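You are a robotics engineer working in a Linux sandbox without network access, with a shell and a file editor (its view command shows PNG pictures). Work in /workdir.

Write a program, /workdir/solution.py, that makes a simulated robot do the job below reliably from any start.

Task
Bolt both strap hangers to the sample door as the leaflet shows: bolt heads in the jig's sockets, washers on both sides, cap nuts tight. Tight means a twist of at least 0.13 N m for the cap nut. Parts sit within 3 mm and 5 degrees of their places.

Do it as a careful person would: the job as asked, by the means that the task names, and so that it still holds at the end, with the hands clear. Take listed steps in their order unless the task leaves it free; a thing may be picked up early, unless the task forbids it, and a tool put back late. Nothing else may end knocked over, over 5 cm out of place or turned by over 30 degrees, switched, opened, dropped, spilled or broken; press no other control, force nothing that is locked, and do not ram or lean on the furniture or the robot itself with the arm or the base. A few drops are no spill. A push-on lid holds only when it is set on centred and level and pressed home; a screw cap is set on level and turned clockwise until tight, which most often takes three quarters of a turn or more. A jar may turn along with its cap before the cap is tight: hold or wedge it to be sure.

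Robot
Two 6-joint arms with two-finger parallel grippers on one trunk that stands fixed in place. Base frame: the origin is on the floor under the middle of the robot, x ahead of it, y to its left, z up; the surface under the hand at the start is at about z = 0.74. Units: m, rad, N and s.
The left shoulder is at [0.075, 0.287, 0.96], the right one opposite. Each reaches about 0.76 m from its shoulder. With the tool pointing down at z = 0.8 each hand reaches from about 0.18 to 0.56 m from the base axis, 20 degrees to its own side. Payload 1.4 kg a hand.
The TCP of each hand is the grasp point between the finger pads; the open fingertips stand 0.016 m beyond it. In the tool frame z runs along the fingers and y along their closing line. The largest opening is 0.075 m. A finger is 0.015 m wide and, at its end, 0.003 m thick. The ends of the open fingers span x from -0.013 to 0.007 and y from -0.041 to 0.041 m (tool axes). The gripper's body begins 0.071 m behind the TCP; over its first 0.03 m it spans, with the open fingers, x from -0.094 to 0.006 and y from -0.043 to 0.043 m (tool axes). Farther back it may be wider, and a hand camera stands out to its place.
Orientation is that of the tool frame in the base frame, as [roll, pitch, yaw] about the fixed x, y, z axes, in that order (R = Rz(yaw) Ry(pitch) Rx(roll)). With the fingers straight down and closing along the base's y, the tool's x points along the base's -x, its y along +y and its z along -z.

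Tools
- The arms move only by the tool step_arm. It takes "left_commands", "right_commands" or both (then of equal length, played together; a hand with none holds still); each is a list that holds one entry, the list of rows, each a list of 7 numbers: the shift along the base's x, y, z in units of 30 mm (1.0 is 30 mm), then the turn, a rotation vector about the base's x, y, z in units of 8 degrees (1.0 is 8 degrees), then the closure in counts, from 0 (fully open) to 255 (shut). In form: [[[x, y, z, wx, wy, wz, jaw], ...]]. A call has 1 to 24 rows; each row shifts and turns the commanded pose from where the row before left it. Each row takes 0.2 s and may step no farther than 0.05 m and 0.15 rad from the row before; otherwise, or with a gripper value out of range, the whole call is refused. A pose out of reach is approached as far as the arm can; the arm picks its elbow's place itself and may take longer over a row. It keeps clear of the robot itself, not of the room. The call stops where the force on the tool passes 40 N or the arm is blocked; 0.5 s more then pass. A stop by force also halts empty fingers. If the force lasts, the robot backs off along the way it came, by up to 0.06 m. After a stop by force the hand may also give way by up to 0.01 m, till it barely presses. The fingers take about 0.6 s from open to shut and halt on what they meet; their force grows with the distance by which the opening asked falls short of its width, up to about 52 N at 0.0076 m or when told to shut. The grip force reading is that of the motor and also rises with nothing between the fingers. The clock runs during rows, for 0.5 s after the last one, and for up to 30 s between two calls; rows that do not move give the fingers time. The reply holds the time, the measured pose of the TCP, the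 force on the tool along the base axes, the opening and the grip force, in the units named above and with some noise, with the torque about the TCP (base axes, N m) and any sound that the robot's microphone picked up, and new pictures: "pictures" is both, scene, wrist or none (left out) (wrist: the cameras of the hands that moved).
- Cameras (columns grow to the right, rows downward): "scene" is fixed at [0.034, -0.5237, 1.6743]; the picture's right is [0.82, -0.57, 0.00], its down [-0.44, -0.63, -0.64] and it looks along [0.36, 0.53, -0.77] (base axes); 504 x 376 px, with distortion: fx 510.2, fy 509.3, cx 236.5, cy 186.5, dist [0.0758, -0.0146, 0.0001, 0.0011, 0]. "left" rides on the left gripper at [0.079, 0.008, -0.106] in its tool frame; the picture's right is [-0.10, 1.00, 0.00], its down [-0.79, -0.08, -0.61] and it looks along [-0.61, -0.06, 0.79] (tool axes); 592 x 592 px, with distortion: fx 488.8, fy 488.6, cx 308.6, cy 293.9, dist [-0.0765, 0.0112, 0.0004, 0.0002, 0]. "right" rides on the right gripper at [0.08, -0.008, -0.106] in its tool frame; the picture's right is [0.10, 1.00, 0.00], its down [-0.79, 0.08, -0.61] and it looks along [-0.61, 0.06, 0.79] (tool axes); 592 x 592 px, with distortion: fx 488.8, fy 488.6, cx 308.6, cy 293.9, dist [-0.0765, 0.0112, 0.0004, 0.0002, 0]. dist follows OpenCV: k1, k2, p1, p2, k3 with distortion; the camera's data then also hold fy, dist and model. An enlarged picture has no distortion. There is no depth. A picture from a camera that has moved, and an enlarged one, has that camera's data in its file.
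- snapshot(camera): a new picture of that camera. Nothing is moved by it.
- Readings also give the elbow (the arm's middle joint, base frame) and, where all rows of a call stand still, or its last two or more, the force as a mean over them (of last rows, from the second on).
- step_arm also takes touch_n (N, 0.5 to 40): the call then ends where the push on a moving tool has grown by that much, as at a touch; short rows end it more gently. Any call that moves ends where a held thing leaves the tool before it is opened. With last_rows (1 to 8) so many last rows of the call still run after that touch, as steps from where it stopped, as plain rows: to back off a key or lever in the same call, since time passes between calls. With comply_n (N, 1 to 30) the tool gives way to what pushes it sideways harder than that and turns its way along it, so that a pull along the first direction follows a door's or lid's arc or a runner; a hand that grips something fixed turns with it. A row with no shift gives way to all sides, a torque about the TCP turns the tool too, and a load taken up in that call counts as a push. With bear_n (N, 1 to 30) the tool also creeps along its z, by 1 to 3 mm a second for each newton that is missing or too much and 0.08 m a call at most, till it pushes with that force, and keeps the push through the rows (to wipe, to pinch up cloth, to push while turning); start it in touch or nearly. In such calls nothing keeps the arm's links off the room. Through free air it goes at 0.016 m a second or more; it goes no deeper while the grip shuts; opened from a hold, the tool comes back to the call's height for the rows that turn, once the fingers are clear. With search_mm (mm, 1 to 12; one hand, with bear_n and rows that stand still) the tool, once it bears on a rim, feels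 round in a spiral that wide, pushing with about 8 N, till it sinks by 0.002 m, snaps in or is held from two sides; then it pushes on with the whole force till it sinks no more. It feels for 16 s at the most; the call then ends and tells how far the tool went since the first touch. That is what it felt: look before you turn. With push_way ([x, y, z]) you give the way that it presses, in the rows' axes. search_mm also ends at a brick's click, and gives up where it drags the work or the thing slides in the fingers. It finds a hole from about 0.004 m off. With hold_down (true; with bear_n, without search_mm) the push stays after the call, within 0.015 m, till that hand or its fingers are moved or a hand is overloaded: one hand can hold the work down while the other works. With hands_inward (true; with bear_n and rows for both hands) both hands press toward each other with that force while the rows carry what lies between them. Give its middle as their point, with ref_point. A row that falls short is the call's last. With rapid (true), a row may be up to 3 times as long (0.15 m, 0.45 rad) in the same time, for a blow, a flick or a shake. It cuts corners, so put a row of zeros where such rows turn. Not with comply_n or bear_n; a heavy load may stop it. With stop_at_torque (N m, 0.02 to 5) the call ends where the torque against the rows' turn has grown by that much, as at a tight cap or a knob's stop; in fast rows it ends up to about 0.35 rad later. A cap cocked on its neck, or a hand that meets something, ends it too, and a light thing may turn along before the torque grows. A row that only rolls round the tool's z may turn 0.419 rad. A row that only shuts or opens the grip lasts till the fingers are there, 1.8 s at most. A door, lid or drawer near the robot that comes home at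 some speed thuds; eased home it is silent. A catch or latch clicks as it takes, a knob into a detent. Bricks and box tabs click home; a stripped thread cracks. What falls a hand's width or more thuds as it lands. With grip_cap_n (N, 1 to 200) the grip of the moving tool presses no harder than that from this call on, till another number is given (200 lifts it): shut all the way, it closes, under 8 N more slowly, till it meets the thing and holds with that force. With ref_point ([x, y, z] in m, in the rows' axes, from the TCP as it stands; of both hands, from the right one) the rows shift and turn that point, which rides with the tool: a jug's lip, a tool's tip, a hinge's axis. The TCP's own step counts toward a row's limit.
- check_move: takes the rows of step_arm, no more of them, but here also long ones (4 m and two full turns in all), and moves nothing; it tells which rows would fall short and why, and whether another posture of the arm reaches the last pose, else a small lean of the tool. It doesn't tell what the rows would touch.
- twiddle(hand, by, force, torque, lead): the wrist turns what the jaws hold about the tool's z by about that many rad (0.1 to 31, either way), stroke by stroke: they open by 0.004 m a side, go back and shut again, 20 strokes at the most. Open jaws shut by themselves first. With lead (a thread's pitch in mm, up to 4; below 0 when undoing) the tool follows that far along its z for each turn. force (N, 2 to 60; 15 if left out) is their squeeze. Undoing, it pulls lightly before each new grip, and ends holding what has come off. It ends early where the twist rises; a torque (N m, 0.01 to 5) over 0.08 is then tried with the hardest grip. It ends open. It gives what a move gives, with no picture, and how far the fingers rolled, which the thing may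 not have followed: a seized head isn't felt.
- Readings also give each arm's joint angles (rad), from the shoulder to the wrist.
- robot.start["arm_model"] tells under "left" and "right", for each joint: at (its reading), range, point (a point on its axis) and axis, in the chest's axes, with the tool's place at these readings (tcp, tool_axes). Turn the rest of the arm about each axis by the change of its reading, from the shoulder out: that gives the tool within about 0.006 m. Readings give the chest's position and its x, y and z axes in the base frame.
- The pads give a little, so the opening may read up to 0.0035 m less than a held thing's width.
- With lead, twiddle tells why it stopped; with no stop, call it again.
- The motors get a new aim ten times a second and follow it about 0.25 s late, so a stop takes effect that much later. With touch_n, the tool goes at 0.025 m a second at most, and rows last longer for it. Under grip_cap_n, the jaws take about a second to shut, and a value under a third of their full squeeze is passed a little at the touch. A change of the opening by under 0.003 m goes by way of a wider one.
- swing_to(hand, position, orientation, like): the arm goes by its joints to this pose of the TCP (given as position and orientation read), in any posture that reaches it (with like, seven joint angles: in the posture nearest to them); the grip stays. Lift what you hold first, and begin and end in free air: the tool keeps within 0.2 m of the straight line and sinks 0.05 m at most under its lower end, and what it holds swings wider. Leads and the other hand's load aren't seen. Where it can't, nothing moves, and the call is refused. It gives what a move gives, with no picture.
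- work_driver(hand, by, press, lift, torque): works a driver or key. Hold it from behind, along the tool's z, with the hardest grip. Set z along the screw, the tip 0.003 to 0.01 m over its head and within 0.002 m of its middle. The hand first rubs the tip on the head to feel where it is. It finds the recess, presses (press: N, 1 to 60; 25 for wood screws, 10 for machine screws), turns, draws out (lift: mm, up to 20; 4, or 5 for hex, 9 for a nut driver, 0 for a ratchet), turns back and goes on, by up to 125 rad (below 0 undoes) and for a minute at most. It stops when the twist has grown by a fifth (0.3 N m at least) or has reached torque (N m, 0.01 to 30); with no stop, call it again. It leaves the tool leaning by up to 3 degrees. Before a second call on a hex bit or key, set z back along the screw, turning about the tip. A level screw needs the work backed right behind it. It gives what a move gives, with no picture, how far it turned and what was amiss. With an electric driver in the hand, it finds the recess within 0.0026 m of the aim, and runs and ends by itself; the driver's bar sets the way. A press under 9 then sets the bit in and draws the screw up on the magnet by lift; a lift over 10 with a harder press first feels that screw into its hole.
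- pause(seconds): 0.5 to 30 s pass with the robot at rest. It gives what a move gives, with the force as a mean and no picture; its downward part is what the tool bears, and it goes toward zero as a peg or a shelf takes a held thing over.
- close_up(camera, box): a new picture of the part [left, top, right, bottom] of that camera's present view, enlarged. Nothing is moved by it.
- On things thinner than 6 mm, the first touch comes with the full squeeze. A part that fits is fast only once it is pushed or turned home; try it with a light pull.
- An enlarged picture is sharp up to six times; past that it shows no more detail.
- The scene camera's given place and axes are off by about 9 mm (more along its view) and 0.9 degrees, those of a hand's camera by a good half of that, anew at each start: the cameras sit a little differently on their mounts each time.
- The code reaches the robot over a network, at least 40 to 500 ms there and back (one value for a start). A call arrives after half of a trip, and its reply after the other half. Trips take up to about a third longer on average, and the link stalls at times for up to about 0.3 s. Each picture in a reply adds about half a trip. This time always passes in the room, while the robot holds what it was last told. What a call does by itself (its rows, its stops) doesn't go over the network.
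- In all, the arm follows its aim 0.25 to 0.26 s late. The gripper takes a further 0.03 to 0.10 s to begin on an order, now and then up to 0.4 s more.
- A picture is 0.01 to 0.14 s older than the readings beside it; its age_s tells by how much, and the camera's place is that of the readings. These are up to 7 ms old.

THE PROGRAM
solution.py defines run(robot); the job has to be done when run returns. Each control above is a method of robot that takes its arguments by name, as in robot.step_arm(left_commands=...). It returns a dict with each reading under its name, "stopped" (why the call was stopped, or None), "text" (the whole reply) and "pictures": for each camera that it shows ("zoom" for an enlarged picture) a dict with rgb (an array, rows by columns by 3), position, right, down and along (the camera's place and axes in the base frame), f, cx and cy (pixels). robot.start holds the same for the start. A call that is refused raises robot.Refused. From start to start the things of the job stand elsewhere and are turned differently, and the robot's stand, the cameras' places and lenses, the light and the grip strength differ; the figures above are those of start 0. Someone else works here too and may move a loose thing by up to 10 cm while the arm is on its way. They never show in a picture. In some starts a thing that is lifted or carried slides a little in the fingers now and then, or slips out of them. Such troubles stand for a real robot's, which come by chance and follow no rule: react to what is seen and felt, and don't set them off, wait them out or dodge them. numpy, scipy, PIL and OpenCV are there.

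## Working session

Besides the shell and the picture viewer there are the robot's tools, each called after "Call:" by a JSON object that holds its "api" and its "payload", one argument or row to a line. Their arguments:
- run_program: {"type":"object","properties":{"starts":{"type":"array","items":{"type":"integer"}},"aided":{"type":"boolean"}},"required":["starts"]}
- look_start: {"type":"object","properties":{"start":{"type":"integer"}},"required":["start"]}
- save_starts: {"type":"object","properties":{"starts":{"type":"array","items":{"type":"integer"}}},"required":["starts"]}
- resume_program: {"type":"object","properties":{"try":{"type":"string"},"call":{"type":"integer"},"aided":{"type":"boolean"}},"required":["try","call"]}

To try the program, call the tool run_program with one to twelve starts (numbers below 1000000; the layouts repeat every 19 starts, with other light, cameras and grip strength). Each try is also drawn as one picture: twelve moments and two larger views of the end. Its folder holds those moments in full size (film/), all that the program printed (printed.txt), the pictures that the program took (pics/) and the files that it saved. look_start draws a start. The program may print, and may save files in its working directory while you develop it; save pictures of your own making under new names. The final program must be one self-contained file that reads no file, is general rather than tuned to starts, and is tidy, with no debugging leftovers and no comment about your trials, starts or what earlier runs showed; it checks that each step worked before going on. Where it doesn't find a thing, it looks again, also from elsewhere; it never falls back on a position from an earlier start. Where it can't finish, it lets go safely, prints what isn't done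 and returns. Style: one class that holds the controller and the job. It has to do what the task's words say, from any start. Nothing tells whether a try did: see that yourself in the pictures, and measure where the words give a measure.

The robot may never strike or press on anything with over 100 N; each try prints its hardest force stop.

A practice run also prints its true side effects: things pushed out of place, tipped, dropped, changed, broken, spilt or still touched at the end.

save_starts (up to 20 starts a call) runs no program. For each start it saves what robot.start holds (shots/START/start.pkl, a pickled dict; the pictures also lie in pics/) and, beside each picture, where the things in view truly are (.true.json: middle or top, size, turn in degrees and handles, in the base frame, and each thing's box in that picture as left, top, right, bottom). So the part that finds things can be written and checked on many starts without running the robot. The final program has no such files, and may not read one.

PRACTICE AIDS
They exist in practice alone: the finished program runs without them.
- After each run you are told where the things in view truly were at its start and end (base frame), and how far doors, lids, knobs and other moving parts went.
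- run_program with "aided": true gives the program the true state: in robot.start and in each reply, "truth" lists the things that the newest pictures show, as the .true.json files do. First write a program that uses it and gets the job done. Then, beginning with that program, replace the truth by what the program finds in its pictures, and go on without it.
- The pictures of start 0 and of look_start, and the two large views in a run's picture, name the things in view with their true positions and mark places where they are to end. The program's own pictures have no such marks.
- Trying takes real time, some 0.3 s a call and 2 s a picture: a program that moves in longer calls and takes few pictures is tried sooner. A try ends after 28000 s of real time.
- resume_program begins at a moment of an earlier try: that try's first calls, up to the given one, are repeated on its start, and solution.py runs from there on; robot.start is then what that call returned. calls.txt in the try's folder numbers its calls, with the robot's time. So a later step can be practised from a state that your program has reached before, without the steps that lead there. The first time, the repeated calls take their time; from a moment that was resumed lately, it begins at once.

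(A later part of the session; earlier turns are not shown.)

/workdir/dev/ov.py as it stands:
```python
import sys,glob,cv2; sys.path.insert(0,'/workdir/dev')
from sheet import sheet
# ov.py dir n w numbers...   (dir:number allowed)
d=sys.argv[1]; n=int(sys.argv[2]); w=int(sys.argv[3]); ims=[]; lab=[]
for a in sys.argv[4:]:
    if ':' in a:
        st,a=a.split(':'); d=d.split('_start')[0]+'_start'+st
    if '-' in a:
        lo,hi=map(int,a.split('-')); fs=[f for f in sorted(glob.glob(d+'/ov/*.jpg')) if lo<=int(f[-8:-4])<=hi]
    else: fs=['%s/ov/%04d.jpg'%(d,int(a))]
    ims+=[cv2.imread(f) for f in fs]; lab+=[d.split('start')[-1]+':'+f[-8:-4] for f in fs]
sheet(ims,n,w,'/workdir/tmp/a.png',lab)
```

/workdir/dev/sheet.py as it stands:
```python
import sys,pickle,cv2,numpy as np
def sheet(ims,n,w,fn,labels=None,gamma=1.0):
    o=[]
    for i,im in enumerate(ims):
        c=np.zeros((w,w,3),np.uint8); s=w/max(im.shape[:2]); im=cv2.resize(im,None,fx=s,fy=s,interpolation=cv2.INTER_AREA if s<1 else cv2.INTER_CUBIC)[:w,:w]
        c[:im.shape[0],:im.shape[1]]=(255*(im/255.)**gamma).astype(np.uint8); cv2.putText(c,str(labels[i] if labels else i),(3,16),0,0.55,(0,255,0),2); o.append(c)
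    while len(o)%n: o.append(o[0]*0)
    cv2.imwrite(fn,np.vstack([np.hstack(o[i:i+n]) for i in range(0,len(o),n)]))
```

```bash
cd /workdir && awk '$1>=44 && $1<=82' runs/016_start23/log.txt | grep -v pulse | cut -c1-220; awk '$1>=268 && $1<=292' runs/016_start1/log.txt | grep -v pulse | cut -c1-220
```

```text
44 76s   move right 4 miss mrad [-1.2  -0.81  1.42  4.28  4.03  3.63] mm [-1.23 -1.26 -0.4 ]
45 76s   pic 45 right f1140 finger:0.86 table:0.70 bolt:0.73[0.2,0.1,0.2]
47 78s  trim 2 [ 1.4 -0.  -0.6 -0.  -0.2  0.1] -> [ 0.5  0.2 -1.1  0.   0.  -0. ]
48 78s  trim 0 [ 0.4 -0.1 -1.2 -0.   0.1 -0.1] -> [ 0.4 -0.1 -1.2 -0.   0.1 -0.1]
48 78s   pic 48 right f1135 finger:0.88 table:0.71 bolt:0.74[0.1,0.1,0.1]
49 80s   lower [-0.2 15.1  1.6 -3.  -1.1  0.5] gap 25.2 grip 0.1
49 80s  lower 8.2 got 7.4
49 80s  trim 0 [-0.1 -0.1 -0.8 -0.   0.2 -0.1] -> [-0.1 -0.1 -0.8 -0.   0.2 -0.1]
50 83s   set_jaws [ 0.8 -0.7 -0.2  0.7  1.4 -0.8] gap 8.0 grip 33.2
51 83s   pic 51 right f1130 finger:0.85 table:0.74 bolt:0.64[-0.,,0.2,0.5]
52 85s   move right 7 miss mrad [-0.41  7.24  2.85  2.04 -1.08 -0.65] mm [-2.3  -0.29 -4.66]
53 85s  in hand [16.68  0.19 43.09] tilt 1.1
53 85s   pic 53 right f1436 finger:0.86 table:0.74 bolt:0.86[,0.,-0.1,0.2] bolt:0.84[-0.,-0.1,0.1] bolt:0.85[,0.,-0.1,0.,] bolt:0.85[,0.,-0.1,-0.,] bolt:0.85[,0.,-0.1,0.,]
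54 85s SETBACK the right arm was stopped: stopped in row 18 (right hand): the held thing left the tool; the commanded pose is now the measured one
55 93s   move left 4 miss mrad [ 0.43 -0.03 -0.59  1.73 -0.14 -0.41] mm [-0.29  0.04  0.21]
56 93s swing left [-0.92 -0.09 -0.56 -0.78  5.37  0.81] None
57 96s   move right 5 miss mrad [ 0.84 -2.28  1.87 -3.27  0.93 -1.86] mm [0.31 0.42 0.82]
58 96s swing right [-0.71 -0.21 -1.29 -2.8   1.33  1.91] None
59 99s   move right 9 miss mrad [ 1.41  1.98 -1.65 -0.65 -2.13 -2.9 ] mm [ 0.1   0.96 -0.28]
60 99s PICK right bolt [530.78 -39.28 740.76] [29, 24]
60 99s   pic 60 right f489 finger:0.86 table:0.84 bolt:0.91(no) bolt:0.90[,0.3,-3.8,-5.3] bolt:0.90(no) bolt:0.91(no) bolt:0.00(no) bolt:0.00(no)
61 105s   move right 12 miss mrad [ 0.49  4.26 -9.17  7.12  3.02  2.59] mm [0.51 0.16 0.16]
62 105s   pic 62 right f668 finger:0.78 table:0.81 bolt:0.61[,0.4,,4.5,-11.9]
63 107s   move right 4 miss mrad [-0.04 12.4   1.94  7.22 -0.18  1.81] mm [-3.63 -1.98 -7.64]
64 107s   pic 64 right f1146 finger:0.76 table:0.68 bolt:0.63[-0.1,1.6,-0.8]
68 113s  trim 4 [ 3.4  0.5  8.3  0.7 -0.9 -0.1] -> [ 0.8  0.8  3.1  0.8 -0.1  0.1]
69 113s  trim 0 [0.2 0.3 2.7 0.9 0.1 0.1] -> [0.2 0.3 2.7 0.9 0.1 0.1]
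69 113s   pic 69 right f1137 finger:0.75 table:0.67 bolt:0.60[-0.,-0.1,-0.2]
70 115s   lower [-1.5  3.2  1.6 -1.2 -2.4  1. ] gap 25.3 grip 0.1
71 117s   lower [-0.3  7.  -1.  -0.6 -0.7 -0.1] gap 25.3 grip 0.1
71 117s  lower 4.3 got 5.3
71 117s  trim 0 [-0.5 -0.6  1.   0.6  0.2  0. ] -> [-0.5 -0.6  1.   0.6  0.2  0. ]
72 119s   set_jaws [-0.1 -0.   0.   0.  -0.  -0.1] gap 8.2 grip 32.5
73 119s   pic 73 right f1128 finger:0.64 table:0.72 bolt:0.50[-0.2,0.4,1.,]
74 121s   move right 7 miss mrad [ 0.55  8.38  1.25  1.79  0.57 -2.5 ] mm [-1.65 -0.85 -4.87]
75 121s  in hand [10.18  0.43 32.88] tilt 3.5
75 121s   pic 75 right f1441 finger:0.80 table:0.81 bolt:0.53[-0.6,8.,-5.2] bolt:0.69[-0.7,8.,-4.9] bolt:0.77[-0.7,8.1,-5.5] bolt:0.80[-0.6,8.1,-5.5] bolt:0.79[-0.6,8.,-5.,]
76 124s   move right 4 miss mrad [-0.93 -0.65 -0.19 -3.97  1.58 -2.63] mm [ 1.36 -0.24  0.66]
77 124s   pic 77 right f489 finger:0.85 table:0.84 bolt:0.87[-0.1,0.3,-1.2]
78 126s   move right 4 miss mrad [-0.14  9.81 -7.35 10.48  2.11  1.  ] mm [-1.26 -1.17 -3.57]
79 126s   pic 79 right f1093 finger:0.74 table:0.78 bolt:0.86[-0.,0.,-1.]
82 130s  trim 3 [ 1.6  2.4  2.2  1.1 -1.2  0.3] -> [ 0.7  0.4  1.9  0.7 -1.  -0.4]
268 422s RESULT washer True [-0.35  0.12 -0.05 -0.11 -0.33  0.  ]
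268 422s CHECKPOINT washers
268 422s PICK left door [404.24 351.48 739.94] [-14, 24]
268 422s   pic 268 left f1015 finger:0.87 table:0.70 washer:0.89[-0.,-0.2,-0.3]
269 426s   move left 14 miss mrad [-3.73  6.26 -8.92 12.66 -4.59 -0.67] mm [-0.34 -0.63 -0.44]
270 426s   pic 270 left f489 finger:0.88 table:0.75 door:0.70[-0.3,0.3,-0.,]
271 428s   move left 4 miss mrad [-1.75  6.88 -5.71  5.73 -1.53  4.33] mm [-0.01 -0.19 -1.23]
272 428s  trim 0 [-0.7  0.4  0.3 -0.1 -0.2  0.4] -> [-0.7  0.4  0.3 -0.1 -0.2  0.4]
272 428s   pic 272 left f489 finger:0.89 table:0.77 door:0.58[-0.2,0.1,-0.2]
273 431s   lower [-2.  17.4  0.1 -0.  -1.2  0. ] gap 28.6 grip 0.0
273 431s  lower 6.7 got 5.7
273 431s  trim 0 [-1.8  0.1 -0.9 -0.1  0.   0.3] -> [-1.8  0.1 -0.9 -0.1  0.   0.3]
274 433s   set_jaws [-1.7 -0.2 -0.3 -0.3  0.5 -1.5] gap 13.8 grip 51.2
275 433s   pic 275 left f489 finger:0.91 table:0.76 door:0.67[0.,0.3,0.5]
276 433s SETBACK the left arm was stopped: stopped in row 7 (left hand): the held thing left the tool; the commanded pose is now the measured one
277 437s   move left 4 miss mrad [-0.1  -2.79 -2.62  0.18  0.69 -0.8 ] mm [1.12 0.   1.75]
278 437s swing left [-0.17  0.05  0.54 -0.82 -0.03  0.54] None
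279 440s   move right 4 miss mrad [ 1.64  2.62  0.51 -3.35 -0.07  0.44] mm [ 0.8   0.25 -0.8 ]
280 440s swing right [ 0.35  0.21 -1.4   0.6   2.33  0.3 ] None
281 443s   move left 9 miss mrad [ 2.04 -0.29  2.97 -2.79 -0.74  4.4 ] mm [-0.13  0.77 -0.69]
282 443s PICK left door [403.03 352.42 740.83] [-13, 24]
282 443s   pic 282 left f489 finger:0.81 table:0.80 door:0.73[1.3,2.1,1.1] door:0.73[-5.5,14.,14.2] door:0.31(no) door:0.40(no) door:0.11(no)
283 449s   move left 10 miss mrad [-2.2   1.48  4.68 -0.82 -8.84 -2.38] mm [-1.86  0.29 -1.77]
284 449s   pic 284 left f489 finger:0.87 table:0.74 door:0.74[-0.,-0.1,0.8]
285 451s   move left 4 miss mrad [1.21 3.35 3.8  4.43 2.01 0.43] mm [-3.06 -0.45 -2.3 ]
286 451s   pic 286 left f489 finger:0.89 table:0.76 door:0.56[-0.,-0.2,-0.2]
287 453s  trim 1 [ 2.2  0.3  1.1  0.2 -0.5 -0.1] -> [ 0.3 -0.1  0.7  0.1 -0.  -0. ]
288 453s  trim 0 [ 0.2 -0.1  0.6  0.1  0.  -0.1] -> [ 0.2 -0.1  0.6  0.1  0.  -0.1]
288 453s   pic 288 left f489 finger:0.89 table:0.76 door:0.59[,0.1,0.,-0.1]
289 455s   lower [ 0.5 20.3  0.2 -0.3 -0.2 -0.2] gap 28.6 grip 0.1
289 455s  lower 6.4 got 6.7
289 455s  trim 0 [-0.4 -0.3  0.3  0.1  0.1 -0.1] -> [-0.4 -0.3  0.3  0.1  0.1 -0.1]
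290 458s   set_jaws [-0.4 -0.5 -0.5  1.3 -0.  -0.3] gap 13.8 grip 51.1
291 458s   pic 291 left f489 finger:0.91 table:0.75 door:0.74[0.,0.1,0.4]
292 460s   move left 7 miss mrad [-1.05  6.12 -5.75 -1.34  1.57 -0.24] mm [ 1.79 -0.32 -0.44]
292 460s  in hand [22.82  0.08 55.19] tilt 0.4
```

```bash
cd /workdir && for s in 0 3; do grep -B12 "FAILED" runs/015_start$s/log.txt | grep -v pic | tail -5 | cut -c1-160; grep -h "left the tool" runs/015_start$s/log.txt | tail -1 | cut -c1-200; done; python dev/ov.py runs/016_start23 3 600 60 62 73
```

```text
307 455s  trim 0 [-0.6  0.1 -1.3 -0.2  0.5 -0.3] -> [-0.6  0.1 -1.3 -0.2  0.5 -0.3]
308 457s   set_jaws [ 1.5 -0.1  0.   0.1  1.   1. ] gap 13.7 grip 51.8
310 459s   move left 7 miss mrad [ 0.63 -5.68 -5.7  16.65  0.78 -0.75] mm [-0.95 -0.1   2.32]
310 459s  in hand [26.42 -0.26 54.92] tilt 0.2
312 459s FAILED Traceback (most recent call last):
RuntimeError: the left arm was stopped: stopped in row 11 (left hand): the held thing left the tool; the commanded pose is now the measured one
64 109s  trim 0 [ 0.4 -0.5  1.2 -0.3 -0.2 -0.3] -> [ 0.4 -0.5  1.2 -0.3 -0.2 -0.3]
65 111s   set_jaws [-1.  -0.   0.1 -0.  -0.3 -0.7] gap 13.8 grip 57.2
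67 114s   move left 7 miss mrad [-0.19  5.89 -8.52 -0.98  1.3   0.79] mm [ 2.46  0.2  -0.05]
67 114s  in hand [21.39 -0.26 54.22] tilt 0.2
69 114s FAILED Traceback (most recent call last):
RuntimeError: the left arm was stopped: stopped in row 17 (left hand): the held thing left the tool; the commanded pose is now the measured one
```

View /workdir/tmp/a.png

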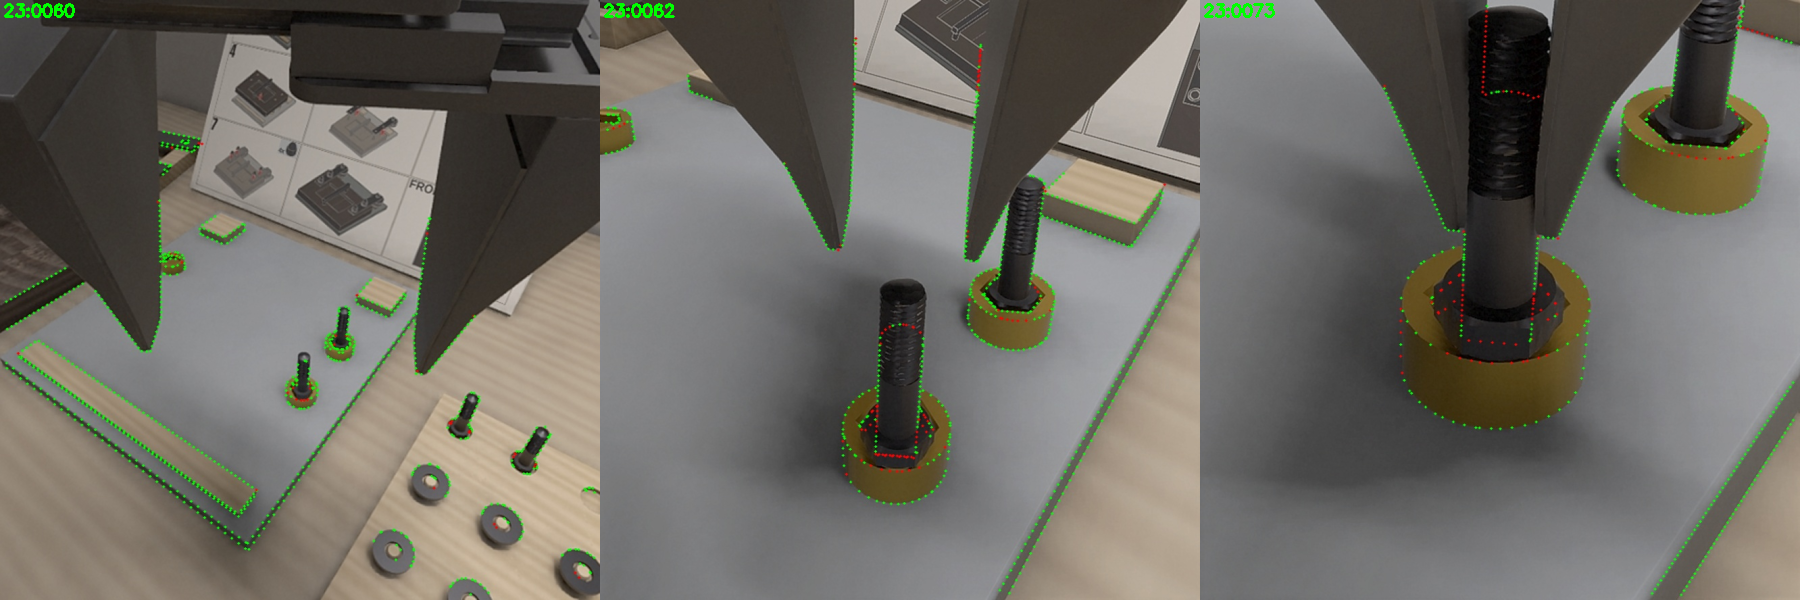

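```bash
cd /workdir && grep -E "pic (132|255|130|12[0-9]) " runs/016_start24/log.txt; python dev/ov.py runs/016_start24 4 480 132 255 1:387 1:390; for s in 1 20 21 22 23 24 25; do echo $s $(awk '/CHECKPOINT washers/{exit} /pic/' runs/016_start$s/log.txt | tail -n +7 | grep -oE "(finger|table|bolt|washer):[0-9.]+\(no\)" | cut -d: -f1 | sort | uniq -c); done
```

```text
121 177s   pic 121 left f489 finger:0.75 table:0.80 bolt:0.90[-0.,-0.,0.]
123 179s   pic 123 left f1169 finger:0.88 table:0.72 bolt:0.88[-0.,-0.,0.]
125 181s   pic 125 left f1169 finger:0.88 table:0.72 bolt:0.86[-0.,-0.,0.]
129 187s   pic 129 left f1170 finger:0.87 table:0.71 bolt:0.42[-0.1,-3.2,1.5]
132 191s   pic 132 left f1020 finger:0.86 table:0.65 bolt:0.12(no)
255 372s   pic 255 left f1051 finger:0.86 table:0.56 washer:0.13(no)
1
20
21 1 washer
22 1 finger 1 table
23 5 bolt 1 table 1 washer
24 1 bolt 1 washer
25
```

View /workdir/tmp/a.png

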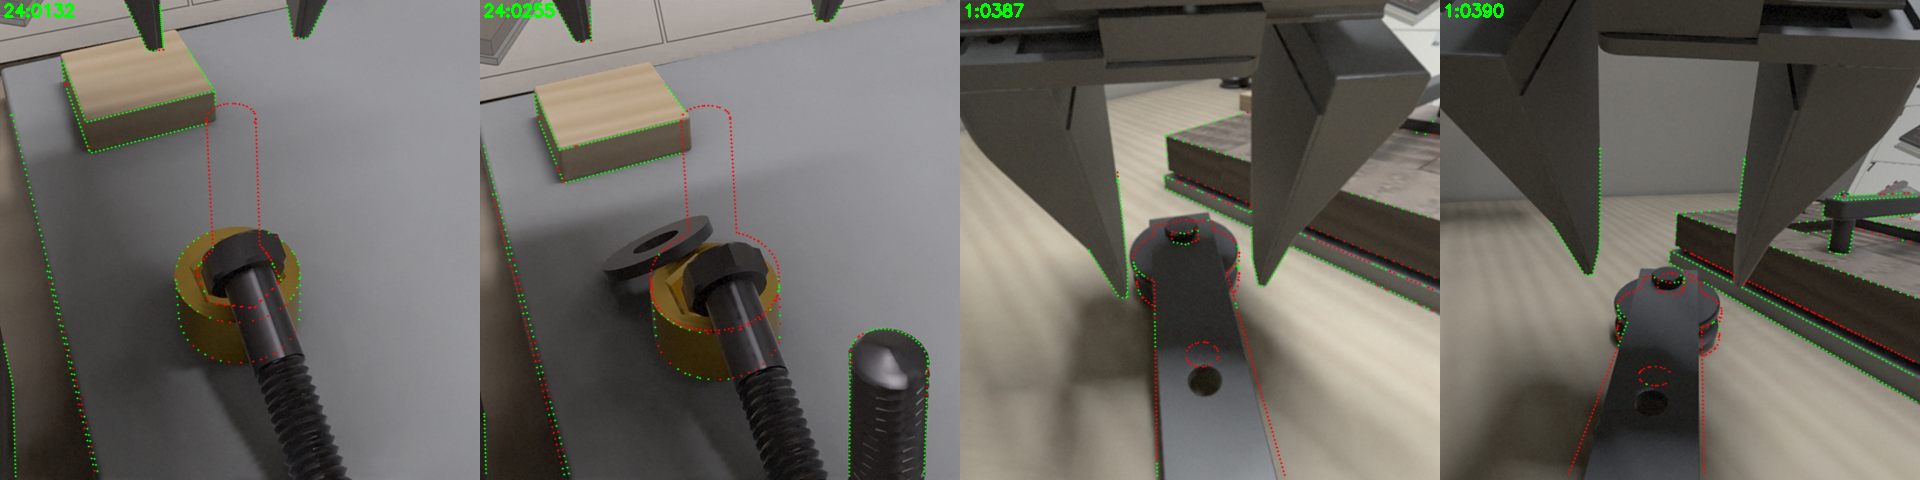

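```bash
cd /workdir && sed -n '/^def solid/,$p' src/a_geo.py
```

```text
def solid(corners, colour=None, holes=(), outlined=True):
    """A convex piece of a thing, given by its corners in millimetres, less its convex holes."""
    corners = np.asarray(corners, float) * MM
    hull = ConvexHull(corners)
    edges = []
    for i, others in enumerate(hull.neighbors):
        for k, j in enumerate(others):
            first, second = hull.equations[i, :3], hull.equations[j, :3]
            if j > i and first @ second < 0.9999:
                a, b = corners[np.delete(hull.simplices[i], k)]
                cuts = np.linspace(a, b, int(norm(b - a) / (8 * MM)) * outlined + 2)
                edges += [(p, q, first, second) for p, q in zip(cuts, cuts[1:])]
    edges = np.array(edges)
    middle = (corners.min(0) + corners.max(0)) / 2
    return Record(corners=corners, colour=colour, holes=holes, outlined=outlined, middle=middle,
                  radius=norm(corners - middle).max(), edges=edges,
                  planes=np.unique(hull.equations.round(7), axis=0),
                  sharp=(edges[:, 2] * edges[:, 3]).sum(1) < 0.75)


def box(xs, ys, zs, *args, **options):
    return solid([(x, y, z) for x in xs for y in ys for z in zs], *args, **options)


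def lathe(profile, *args, at=(0, 0), sides=28, **options):
    """An upright round piece from (radius, height) pairs."""
    angles = np.arange(sides) * 2 * np.pi / sides
    grow = 1 + (np.pi / sides) ** 2 / 3
    return solid([(at[0] + grow * r * np.cos(a), at[1] + grow * r * np.sin(a), z)
                  for r, z in profile for a in angles], *args, **options)


def hexagon(profile, *args, at=(0, 0), faces=(), **options):
    """An upright six-sided piece from (width across flats, height) pairs; two flats face along y."""
    corners = [(w / 3 ** 0.5, a, z) for w, z in profile for a in range(0, 360, 60)]
    corners += [(r, a, z) for r, z in faces for a in range(0, 360, 15)]
    return solid([(at[0] + r * np.cos(a * DEG), at[1] + r * np.sin(a * DEG), z) for r, a, z in corners],
                 *args, **options)


def visible_edges(piece, eye):
    """The two ends of each edge that shows from the eye unless something hides it."""
    facing = np.einsum("eij,ej->ei", piece.edges[:, 2:], eye - piece.edges[:, 0]) > 0
    shown = (facing[:, 0] != facing[:, 1]) | (facing[:, 0] & piece.sharp)
    return np.concatenate([piece.edges[shown, :2]] + [h.edges[h.sharp, :2] for h in piece.holes])


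def span(piece, eye, rays, grown=0.0):
    """Where each ray enters and leaves a convex piece, and through which planes."""
    slope = rays @ piece.planes[:, :3].T + 1e-12
    reach = (grown - piece.planes[:, :3] @ eye - piece.planes[:, 3]) / slope
    enter, leave = np.where(slope < 0, reach, -np.inf), np.where(slope > 0, reach, np.inf)
    return enter.max(1), leave.min(1), enter.argmax(1), leave.argmin(1)


def hit(piece, eye, rays):
    """Depth and surface normal where each ray meets a piece."""
    depth, leave, plane, _ = span(piece, eye, rays)
    normal = piece.planes[plane, :3]
    for hole in piece.holes:
        begin, end, _, wall = span(hole, eye, rays, 1e-5)
        inside = (begin <= depth) & (depth < end)
        depth = np.where(inside, end, depth)
        normal[inside] = -hole.planes[wall[inside], :3]
    return np.where((depth < leave) & (depth > 0), depth, np.inf), normal


def cast(scene, rays):
    """Depth, expected colour and body along each ray; a body has solids and a pose in the camera."""
    depth, owner = np.full(len(rays), np.inf), np.full(len(rays), -1)
    colour = np.full((len(rays), 3), 100.0)
    units = rays / norm(rays)[:, None]
    for index, body in enumerate(scene):
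        eye = inverse(body.pose)[:3, 3]
        for piece in body.solids:
            middle = apply(body.pose, piece.middle)
            miss = middle @ middle - np.maximum(units @ middle, 0) ** 2
            near = np.flatnonzero(miss < piece.radius ** 2)
            if len(near):
                reach, normal = hit(piece, eye, rays[near] @ body.pose[:3, :3])
                front = reach < depth[near]
                near, light = near[front], 0.42 + 0.58 * np.maximum(normal[front] @ body.up, 0)
                depth[near], owner[near] = reach[front], index
                colour[near] = np.maximum(np.outer(light, piece.colour), 22)
    return depth, colour, owner


# ---------------------------------------------------------------- pictures

def read_picture(data):
    """A picture without distortion, with its pinhole model and the camera's pose as read."""
    focal = np.array([data["f"], data.get("fy", data["f"])], float)
    centre = np.array([data["cx"], data["cy"]], float) - 0.5
    rgb = np.ascontiguousarray(data["rgb"]).astype(np.float32)
    if data.get("dist") is not None:
        K = np.diag([*focal, 1.0])
        K[:2, 2] = centre
        maps = cv2.initUndistortRectifyMap(K, np.asarray(data["dist"], float), None, K,
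                                           rgb.shape[1::-1], cv2.CV_32FC1)
        rgb = np.maximum(cv2.remap(rgb, *maps, cv2.INTER_CUBIC, borderMode=cv2.BORDER_REPLICATE), 0)
    u, _, v = np.linalg.svd(np.array([data["right"], data["down"], data["along"]], float).T)
    return Record(rgb=rgb, focal=focal, centre=centre, size=np.array(rgb.shape[1::-1]),
                  read=pose(data["position"], u @ v))


def project(picture, points):
    points = np.asarray(points, float)
    return points[..., :2] / np.maximum(points[..., 2:], 1e-3) * picture.focal + picture.centre


def rays_through(picture, pixels):
    return np.c_[(pixels - picture.centre) / picture.focal, np.ones(len(pixels))]


def in_frame(picture, pixels, margin=4):
    return ((pixels > margin) & (pixels < picture.size - 1 - margin)).all(-1)


def sample(image, pixels):
    """The image's values at a 2D array of pixel positions."""
    return cv2.remap(image, np.asarray(pixels, np.float32), None, cv2.INTER_LINEAR,
                     borderMode=cv2.BORDER_REPLICATE)


def contrast(first, second):
    return 2 * (second - first) / (first + second + 12)


def warmth(colour):
    return np.log((colour[..., 0] + 12) / (colour[..., 2] + 12))


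def subset(record, chosen):
    return Record(**{name: value[chosen] for name, value in vars(record).items()})


def edge_points(picture, piece, T, spacing=5.0, most=200):
    """Evenly spaced points on a piece's edges, in the camera's frame, and the edges' directions."""
    ends = apply(T, visible_edges(piece, inverse(T)[:3, 3]))
    pixels = project(picture, ends)
    shown = (ends[..., 2] > 0.03).all(1) & in_frame(picture, pixels).any(1)
    ends, run = ends[shown], pixels[shown, 1] - pixels[shown, 0]
    length = norm(run) + 1e-9
    total = np.cumsum(length)
    step = max(spacing, length.sum() / most)
    marks = np.arange(step / 2, length.sum() - 1e-6, step)
    edge = np.searchsorted(total, marks)
    rest = ((total[edge] - marks) / length[edge])[:, None]
    return ends[edge, 0] * rest + ends[edge, 1] * (1 - rest), run[edge] / length[edge, None]


def outline(picture, scene):
    """Points on the edges that a picture should show, with the step in colour across each."""
    points, along, owner = [np.zeros((0, 3))], [np.zeros((0, 2))], [np.zeros(0, int)]
    for index, body in enumerate(scene):
        for piece in body.solids:
            if body.outlined and piece.outlined:
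                found, way = edge_points(picture, piece, body.pose)
                points.append(found)
                along.append(way)
                owner.append(np.full(len(found), index))
    points, along, owner = map(np.concatenate, (points, along, owner))
    pixels, across = project(picture, points), along[:, ::-1] * (-1, 1)
    scale = picture.focal[0] * MM / points[:, 2]
    aside = across * np.maximum(1.8, 0.3 * scale)[:, None]
    depth, colour, met = cast(scene, rays_through(picture, np.r_[pixels, pixels - aside, pixels + aside]))
    depth, colour, met = depth.reshape(3, -1), colour.reshape(3, -1, 3), met.reshape(3, -1)
    step = contrast(colour[1], colour[2])
    by_robot = np.array([body.of_robot for body in scene] + [False])[met[1:]].any(0)
    murky = by_robot & (colour[1:].max((0, 2)) < 65)
    x, y = (points[:, :2] / points[:, 2:]).T
    near, zero = 1 / points[:, 2], np.zeros(len(points))
    motion = np.stack([np.stack([near, zero, -x * near, -x * y, 1 + x * x, -y], 1) * picture.focal[0],
                       np.stack([zero, near, -y * near, -1 - y * y, x * y, x], 1) * picture.focal[1]], 1)
    marks = Record(points=points, pixels=pixels, along=along, across=across, owner=owner, step=step,
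                   warming=np.trunc(np.clip((warmth(colour[2]) - warmth(colour[1])) / 0.2, -1, 1)),
                   scale=scale, motion=motion)
    return subset(marks, (depth[0] > points[:, 2] - 0.4 * MM) & (norm(step) > 0.45) & ~murky
                  & in_frame(picture, pixels))


def edge_candidates(picture, marks, reach, count=4):
    """Offsets and strengths of the best matching edges on each mark's normal.

    Black parts may shine as brightly as the wood beside them, so the step in warmth counts too.
    """
    offsets = np.arange(-reach - 3, reach + 4)
    line = marks.pixels[:, None] + marks.across[:, None] * offsets[:, None]
    profile = sum(sample(picture.rgb, line + marks.along[:, None] * k) for k in range(-2, 3)) / 5
    before = (profile[:, :-4] + 2 * profile[:, 1:-3]) / 3
    after = (2 * profile[:, 3:-1] + profile[:, 4:]) / 3
    by_step = np.einsum("nkc,nc->nk", contrast(before, after), marks.step / (0.6 * norm(marks.step)[:, None] ** 2))
    warming = (warmth(after[:, 2:]) - warmth(before[:, :-2])) * marks.warming[:, None]
    strength = np.maximum(by_step[:, 1:-1], 0) + np.clip(6 * (warming - 0.05), 0, 0.55)
    slope = norm(after - before)
    left, middle, right = slope[:, :-2], slope[:, 1:-1], slope[:, 2:]
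    strength = np.where((middle >= left) & (middle > right) & (strength > 0.2), strength, 0)
    place = offsets[3:-3] + 0.5 * (right - left) / np.maximum(2 * middle - left - right, 1e-3)
    best = np.argsort(-strength, axis=1)[:, :count]
    return np.take_along_axis(place, best, 1), np.minimum(np.take_along_axis(strength, best, 1), 1)


def rough_match(picture, marks, covariance, slack):
    """The likely motion, of about slack pixels at most, that lays the marks best on edges."""
    random = np.random.default_rng(0)
    marks = subset(marks, random.permutation(len(marks.pixels))[:140])
    effect = np.einsum("nai,naj->ij", marks.motion, marks.motion) / len(marks.pixels)
    covariance = np.linalg.solve(np.eye(6) + covariance @ effect / slack ** 2, covariance)
    modes = np.sqrt(np.abs(np.linalg.eigvals(covariance @ effect)))
    if modes.max() < 2.5:
        return np.zeros(6)
    expected = marks.step / norm(marks.step)[:, None] ** 2 + np.outer(marks.warming, (1.2, 0, -1.2))
    weights = [(marks.across[:, k, None] * expected).astype(np.float32) for k in (0, 1)]
    levels = [np.log(picture.rgb + 6)]
    while len(levels) < 3 and modes.max() > 2 ** (len(levels) + 1):
        levels.append(cv2.pyrDown(levels[-1]))

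    def draw(matrix, count):
        return random.multivariate_normal(np.zeros(6), (matrix + matrix.T) / 2, count,
                                          method="eigh", check_valid="ignore")

    tries = draw(1.5 * covariance, int(min(4000, 60 * np.prod(1 + modes / 2 ** len(levels)))))
    for level in reversed(range(len(levels))):
        smooth = cv2.GaussianBlur(levels[level], (0, 0), 2)
        slopes = [cv2.Sobel(smooth, -1, 1 - k, k, scale=5 / 8) for k in (0, 1)]
        local = np.linalg.solve(np.eye(6) + covariance @ effect / (1.2 * 2 ** level) ** 2, covariance) / 2
        for _ in range(3):
            moves = (tries @ marks.motion.reshape(-1, 6).T).reshape(len(tries), -1, 2)
            pixels = ((marks.pixels + moves) / 2 ** level).astype(np.float32)
            answer = sum(np.einsum("knc,nc->kn", sample(s, pixels), w) for s, w in zip(slopes, weights))
            best = tries[np.argsort(-np.clip(answer, -0.1, 0.5).mean(1))[:16]]
            tries = np.r_[best, best[random.integers(0, 16, 250)] + draw(local, 250)]
    return best[0]


def fine_match(marks, offsets, strengths, covariance, present, widths):
    """Fits the bodies' motions to the candidate edges, ever less willing to heed distant ones.

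    Gives the pull on the motions, the information about them and each mark's weight.
    """
    rows = np.arange(len(offsets))
    effect = np.zeros((len(rows), len(present) // 6, 6))
    effect[rows, marks.owner] = np.einsum("na,nai->ni", marks.across, marks.motion)
    effect = effect.reshape(len(rows), -1)
    offsets, motion = offsets + (effect @ present)[:, None], present
    for width in widths:
        width = np.hypot(width, 0.08 * marks.scale)
        fits = strengths ** 2 * np.exp(-0.5 * ((offsets - (effect @ motion)[:, None]) / width[:, None]) ** 2)
        weights = fits.max(1) / (fits.max(1) + 0.1)
        weighted = effect.T * weights / width ** 2
        information = weighted @ effect
        pull = np.linalg.solve(np.eye(len(present)) + information @ covariance,
                               weighted @ offsets[rows, fits.argmax(1)])
        motion = covariance @ pull
    return pull, information, weights


def match_limits(picture, points):
    """Covariance of the error that blur, light and an inexact model leave in a body's match."""
    middle = points.mean(0)
    distance, size = norm(middle), np.sqrt(points.var(0).sum()) + MM
    blur = 0.25 * distance / picture.focal[0] + 0.03 * MM
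    facing = twist_map(pose(middle, np.cross(UP, middle) / distance))
    vague = blur / size * (0.5 + 20 * MM / size)
    spreads = np.r_[[2 * blur + 0.002 * size] * 2, distance * (vague + 0.001), [2 * vague + 0.001] * 3]
    return facing * spreads ** 2 @ facing.T


def relief(rgb, valid, width):
    """Brightness and warmth of colour, each less its local mean."""
    logs = np.log(rgb + 6)
    mask = valid.astype(np.float32)[..., None]
    features = np.dstack([logs.mean(2), 1.5 * (logs[..., 0] - logs[..., 2])]).astype(np.float32) * mask
    weight = cv2.GaussianBlur(mask, (0, 0), width)[..., None] + 1e-6
    return (features - cv2.GaussianBlur(features, (0, 0), width) / weight) * mask


def likeness(image, valid, pattern):
    """How well the pattern fits when it is centred on each pixel of the image."""
    def slide(values, kernel):
        return cv2.filter2D(values.astype(np.float32), -1, kernel, borderType=cv2.BORDER_CONSTANT)

    energy = (pattern ** 2).sum(2)
    area = cv2.dilate((energy > 0.01).astype(np.float32), np.ones((5, 5)))
    product = sum(slide(image[..., k], pattern[..., k]) for k in (0, 1))
    shown = np.maximum(slide(valid, energy), 0.6 * energy.sum())
    return product / np.sqrt(shown * (np.abs(slide((image ** 2).sum(2), area)) + 0.1 * energy.sum()))
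```

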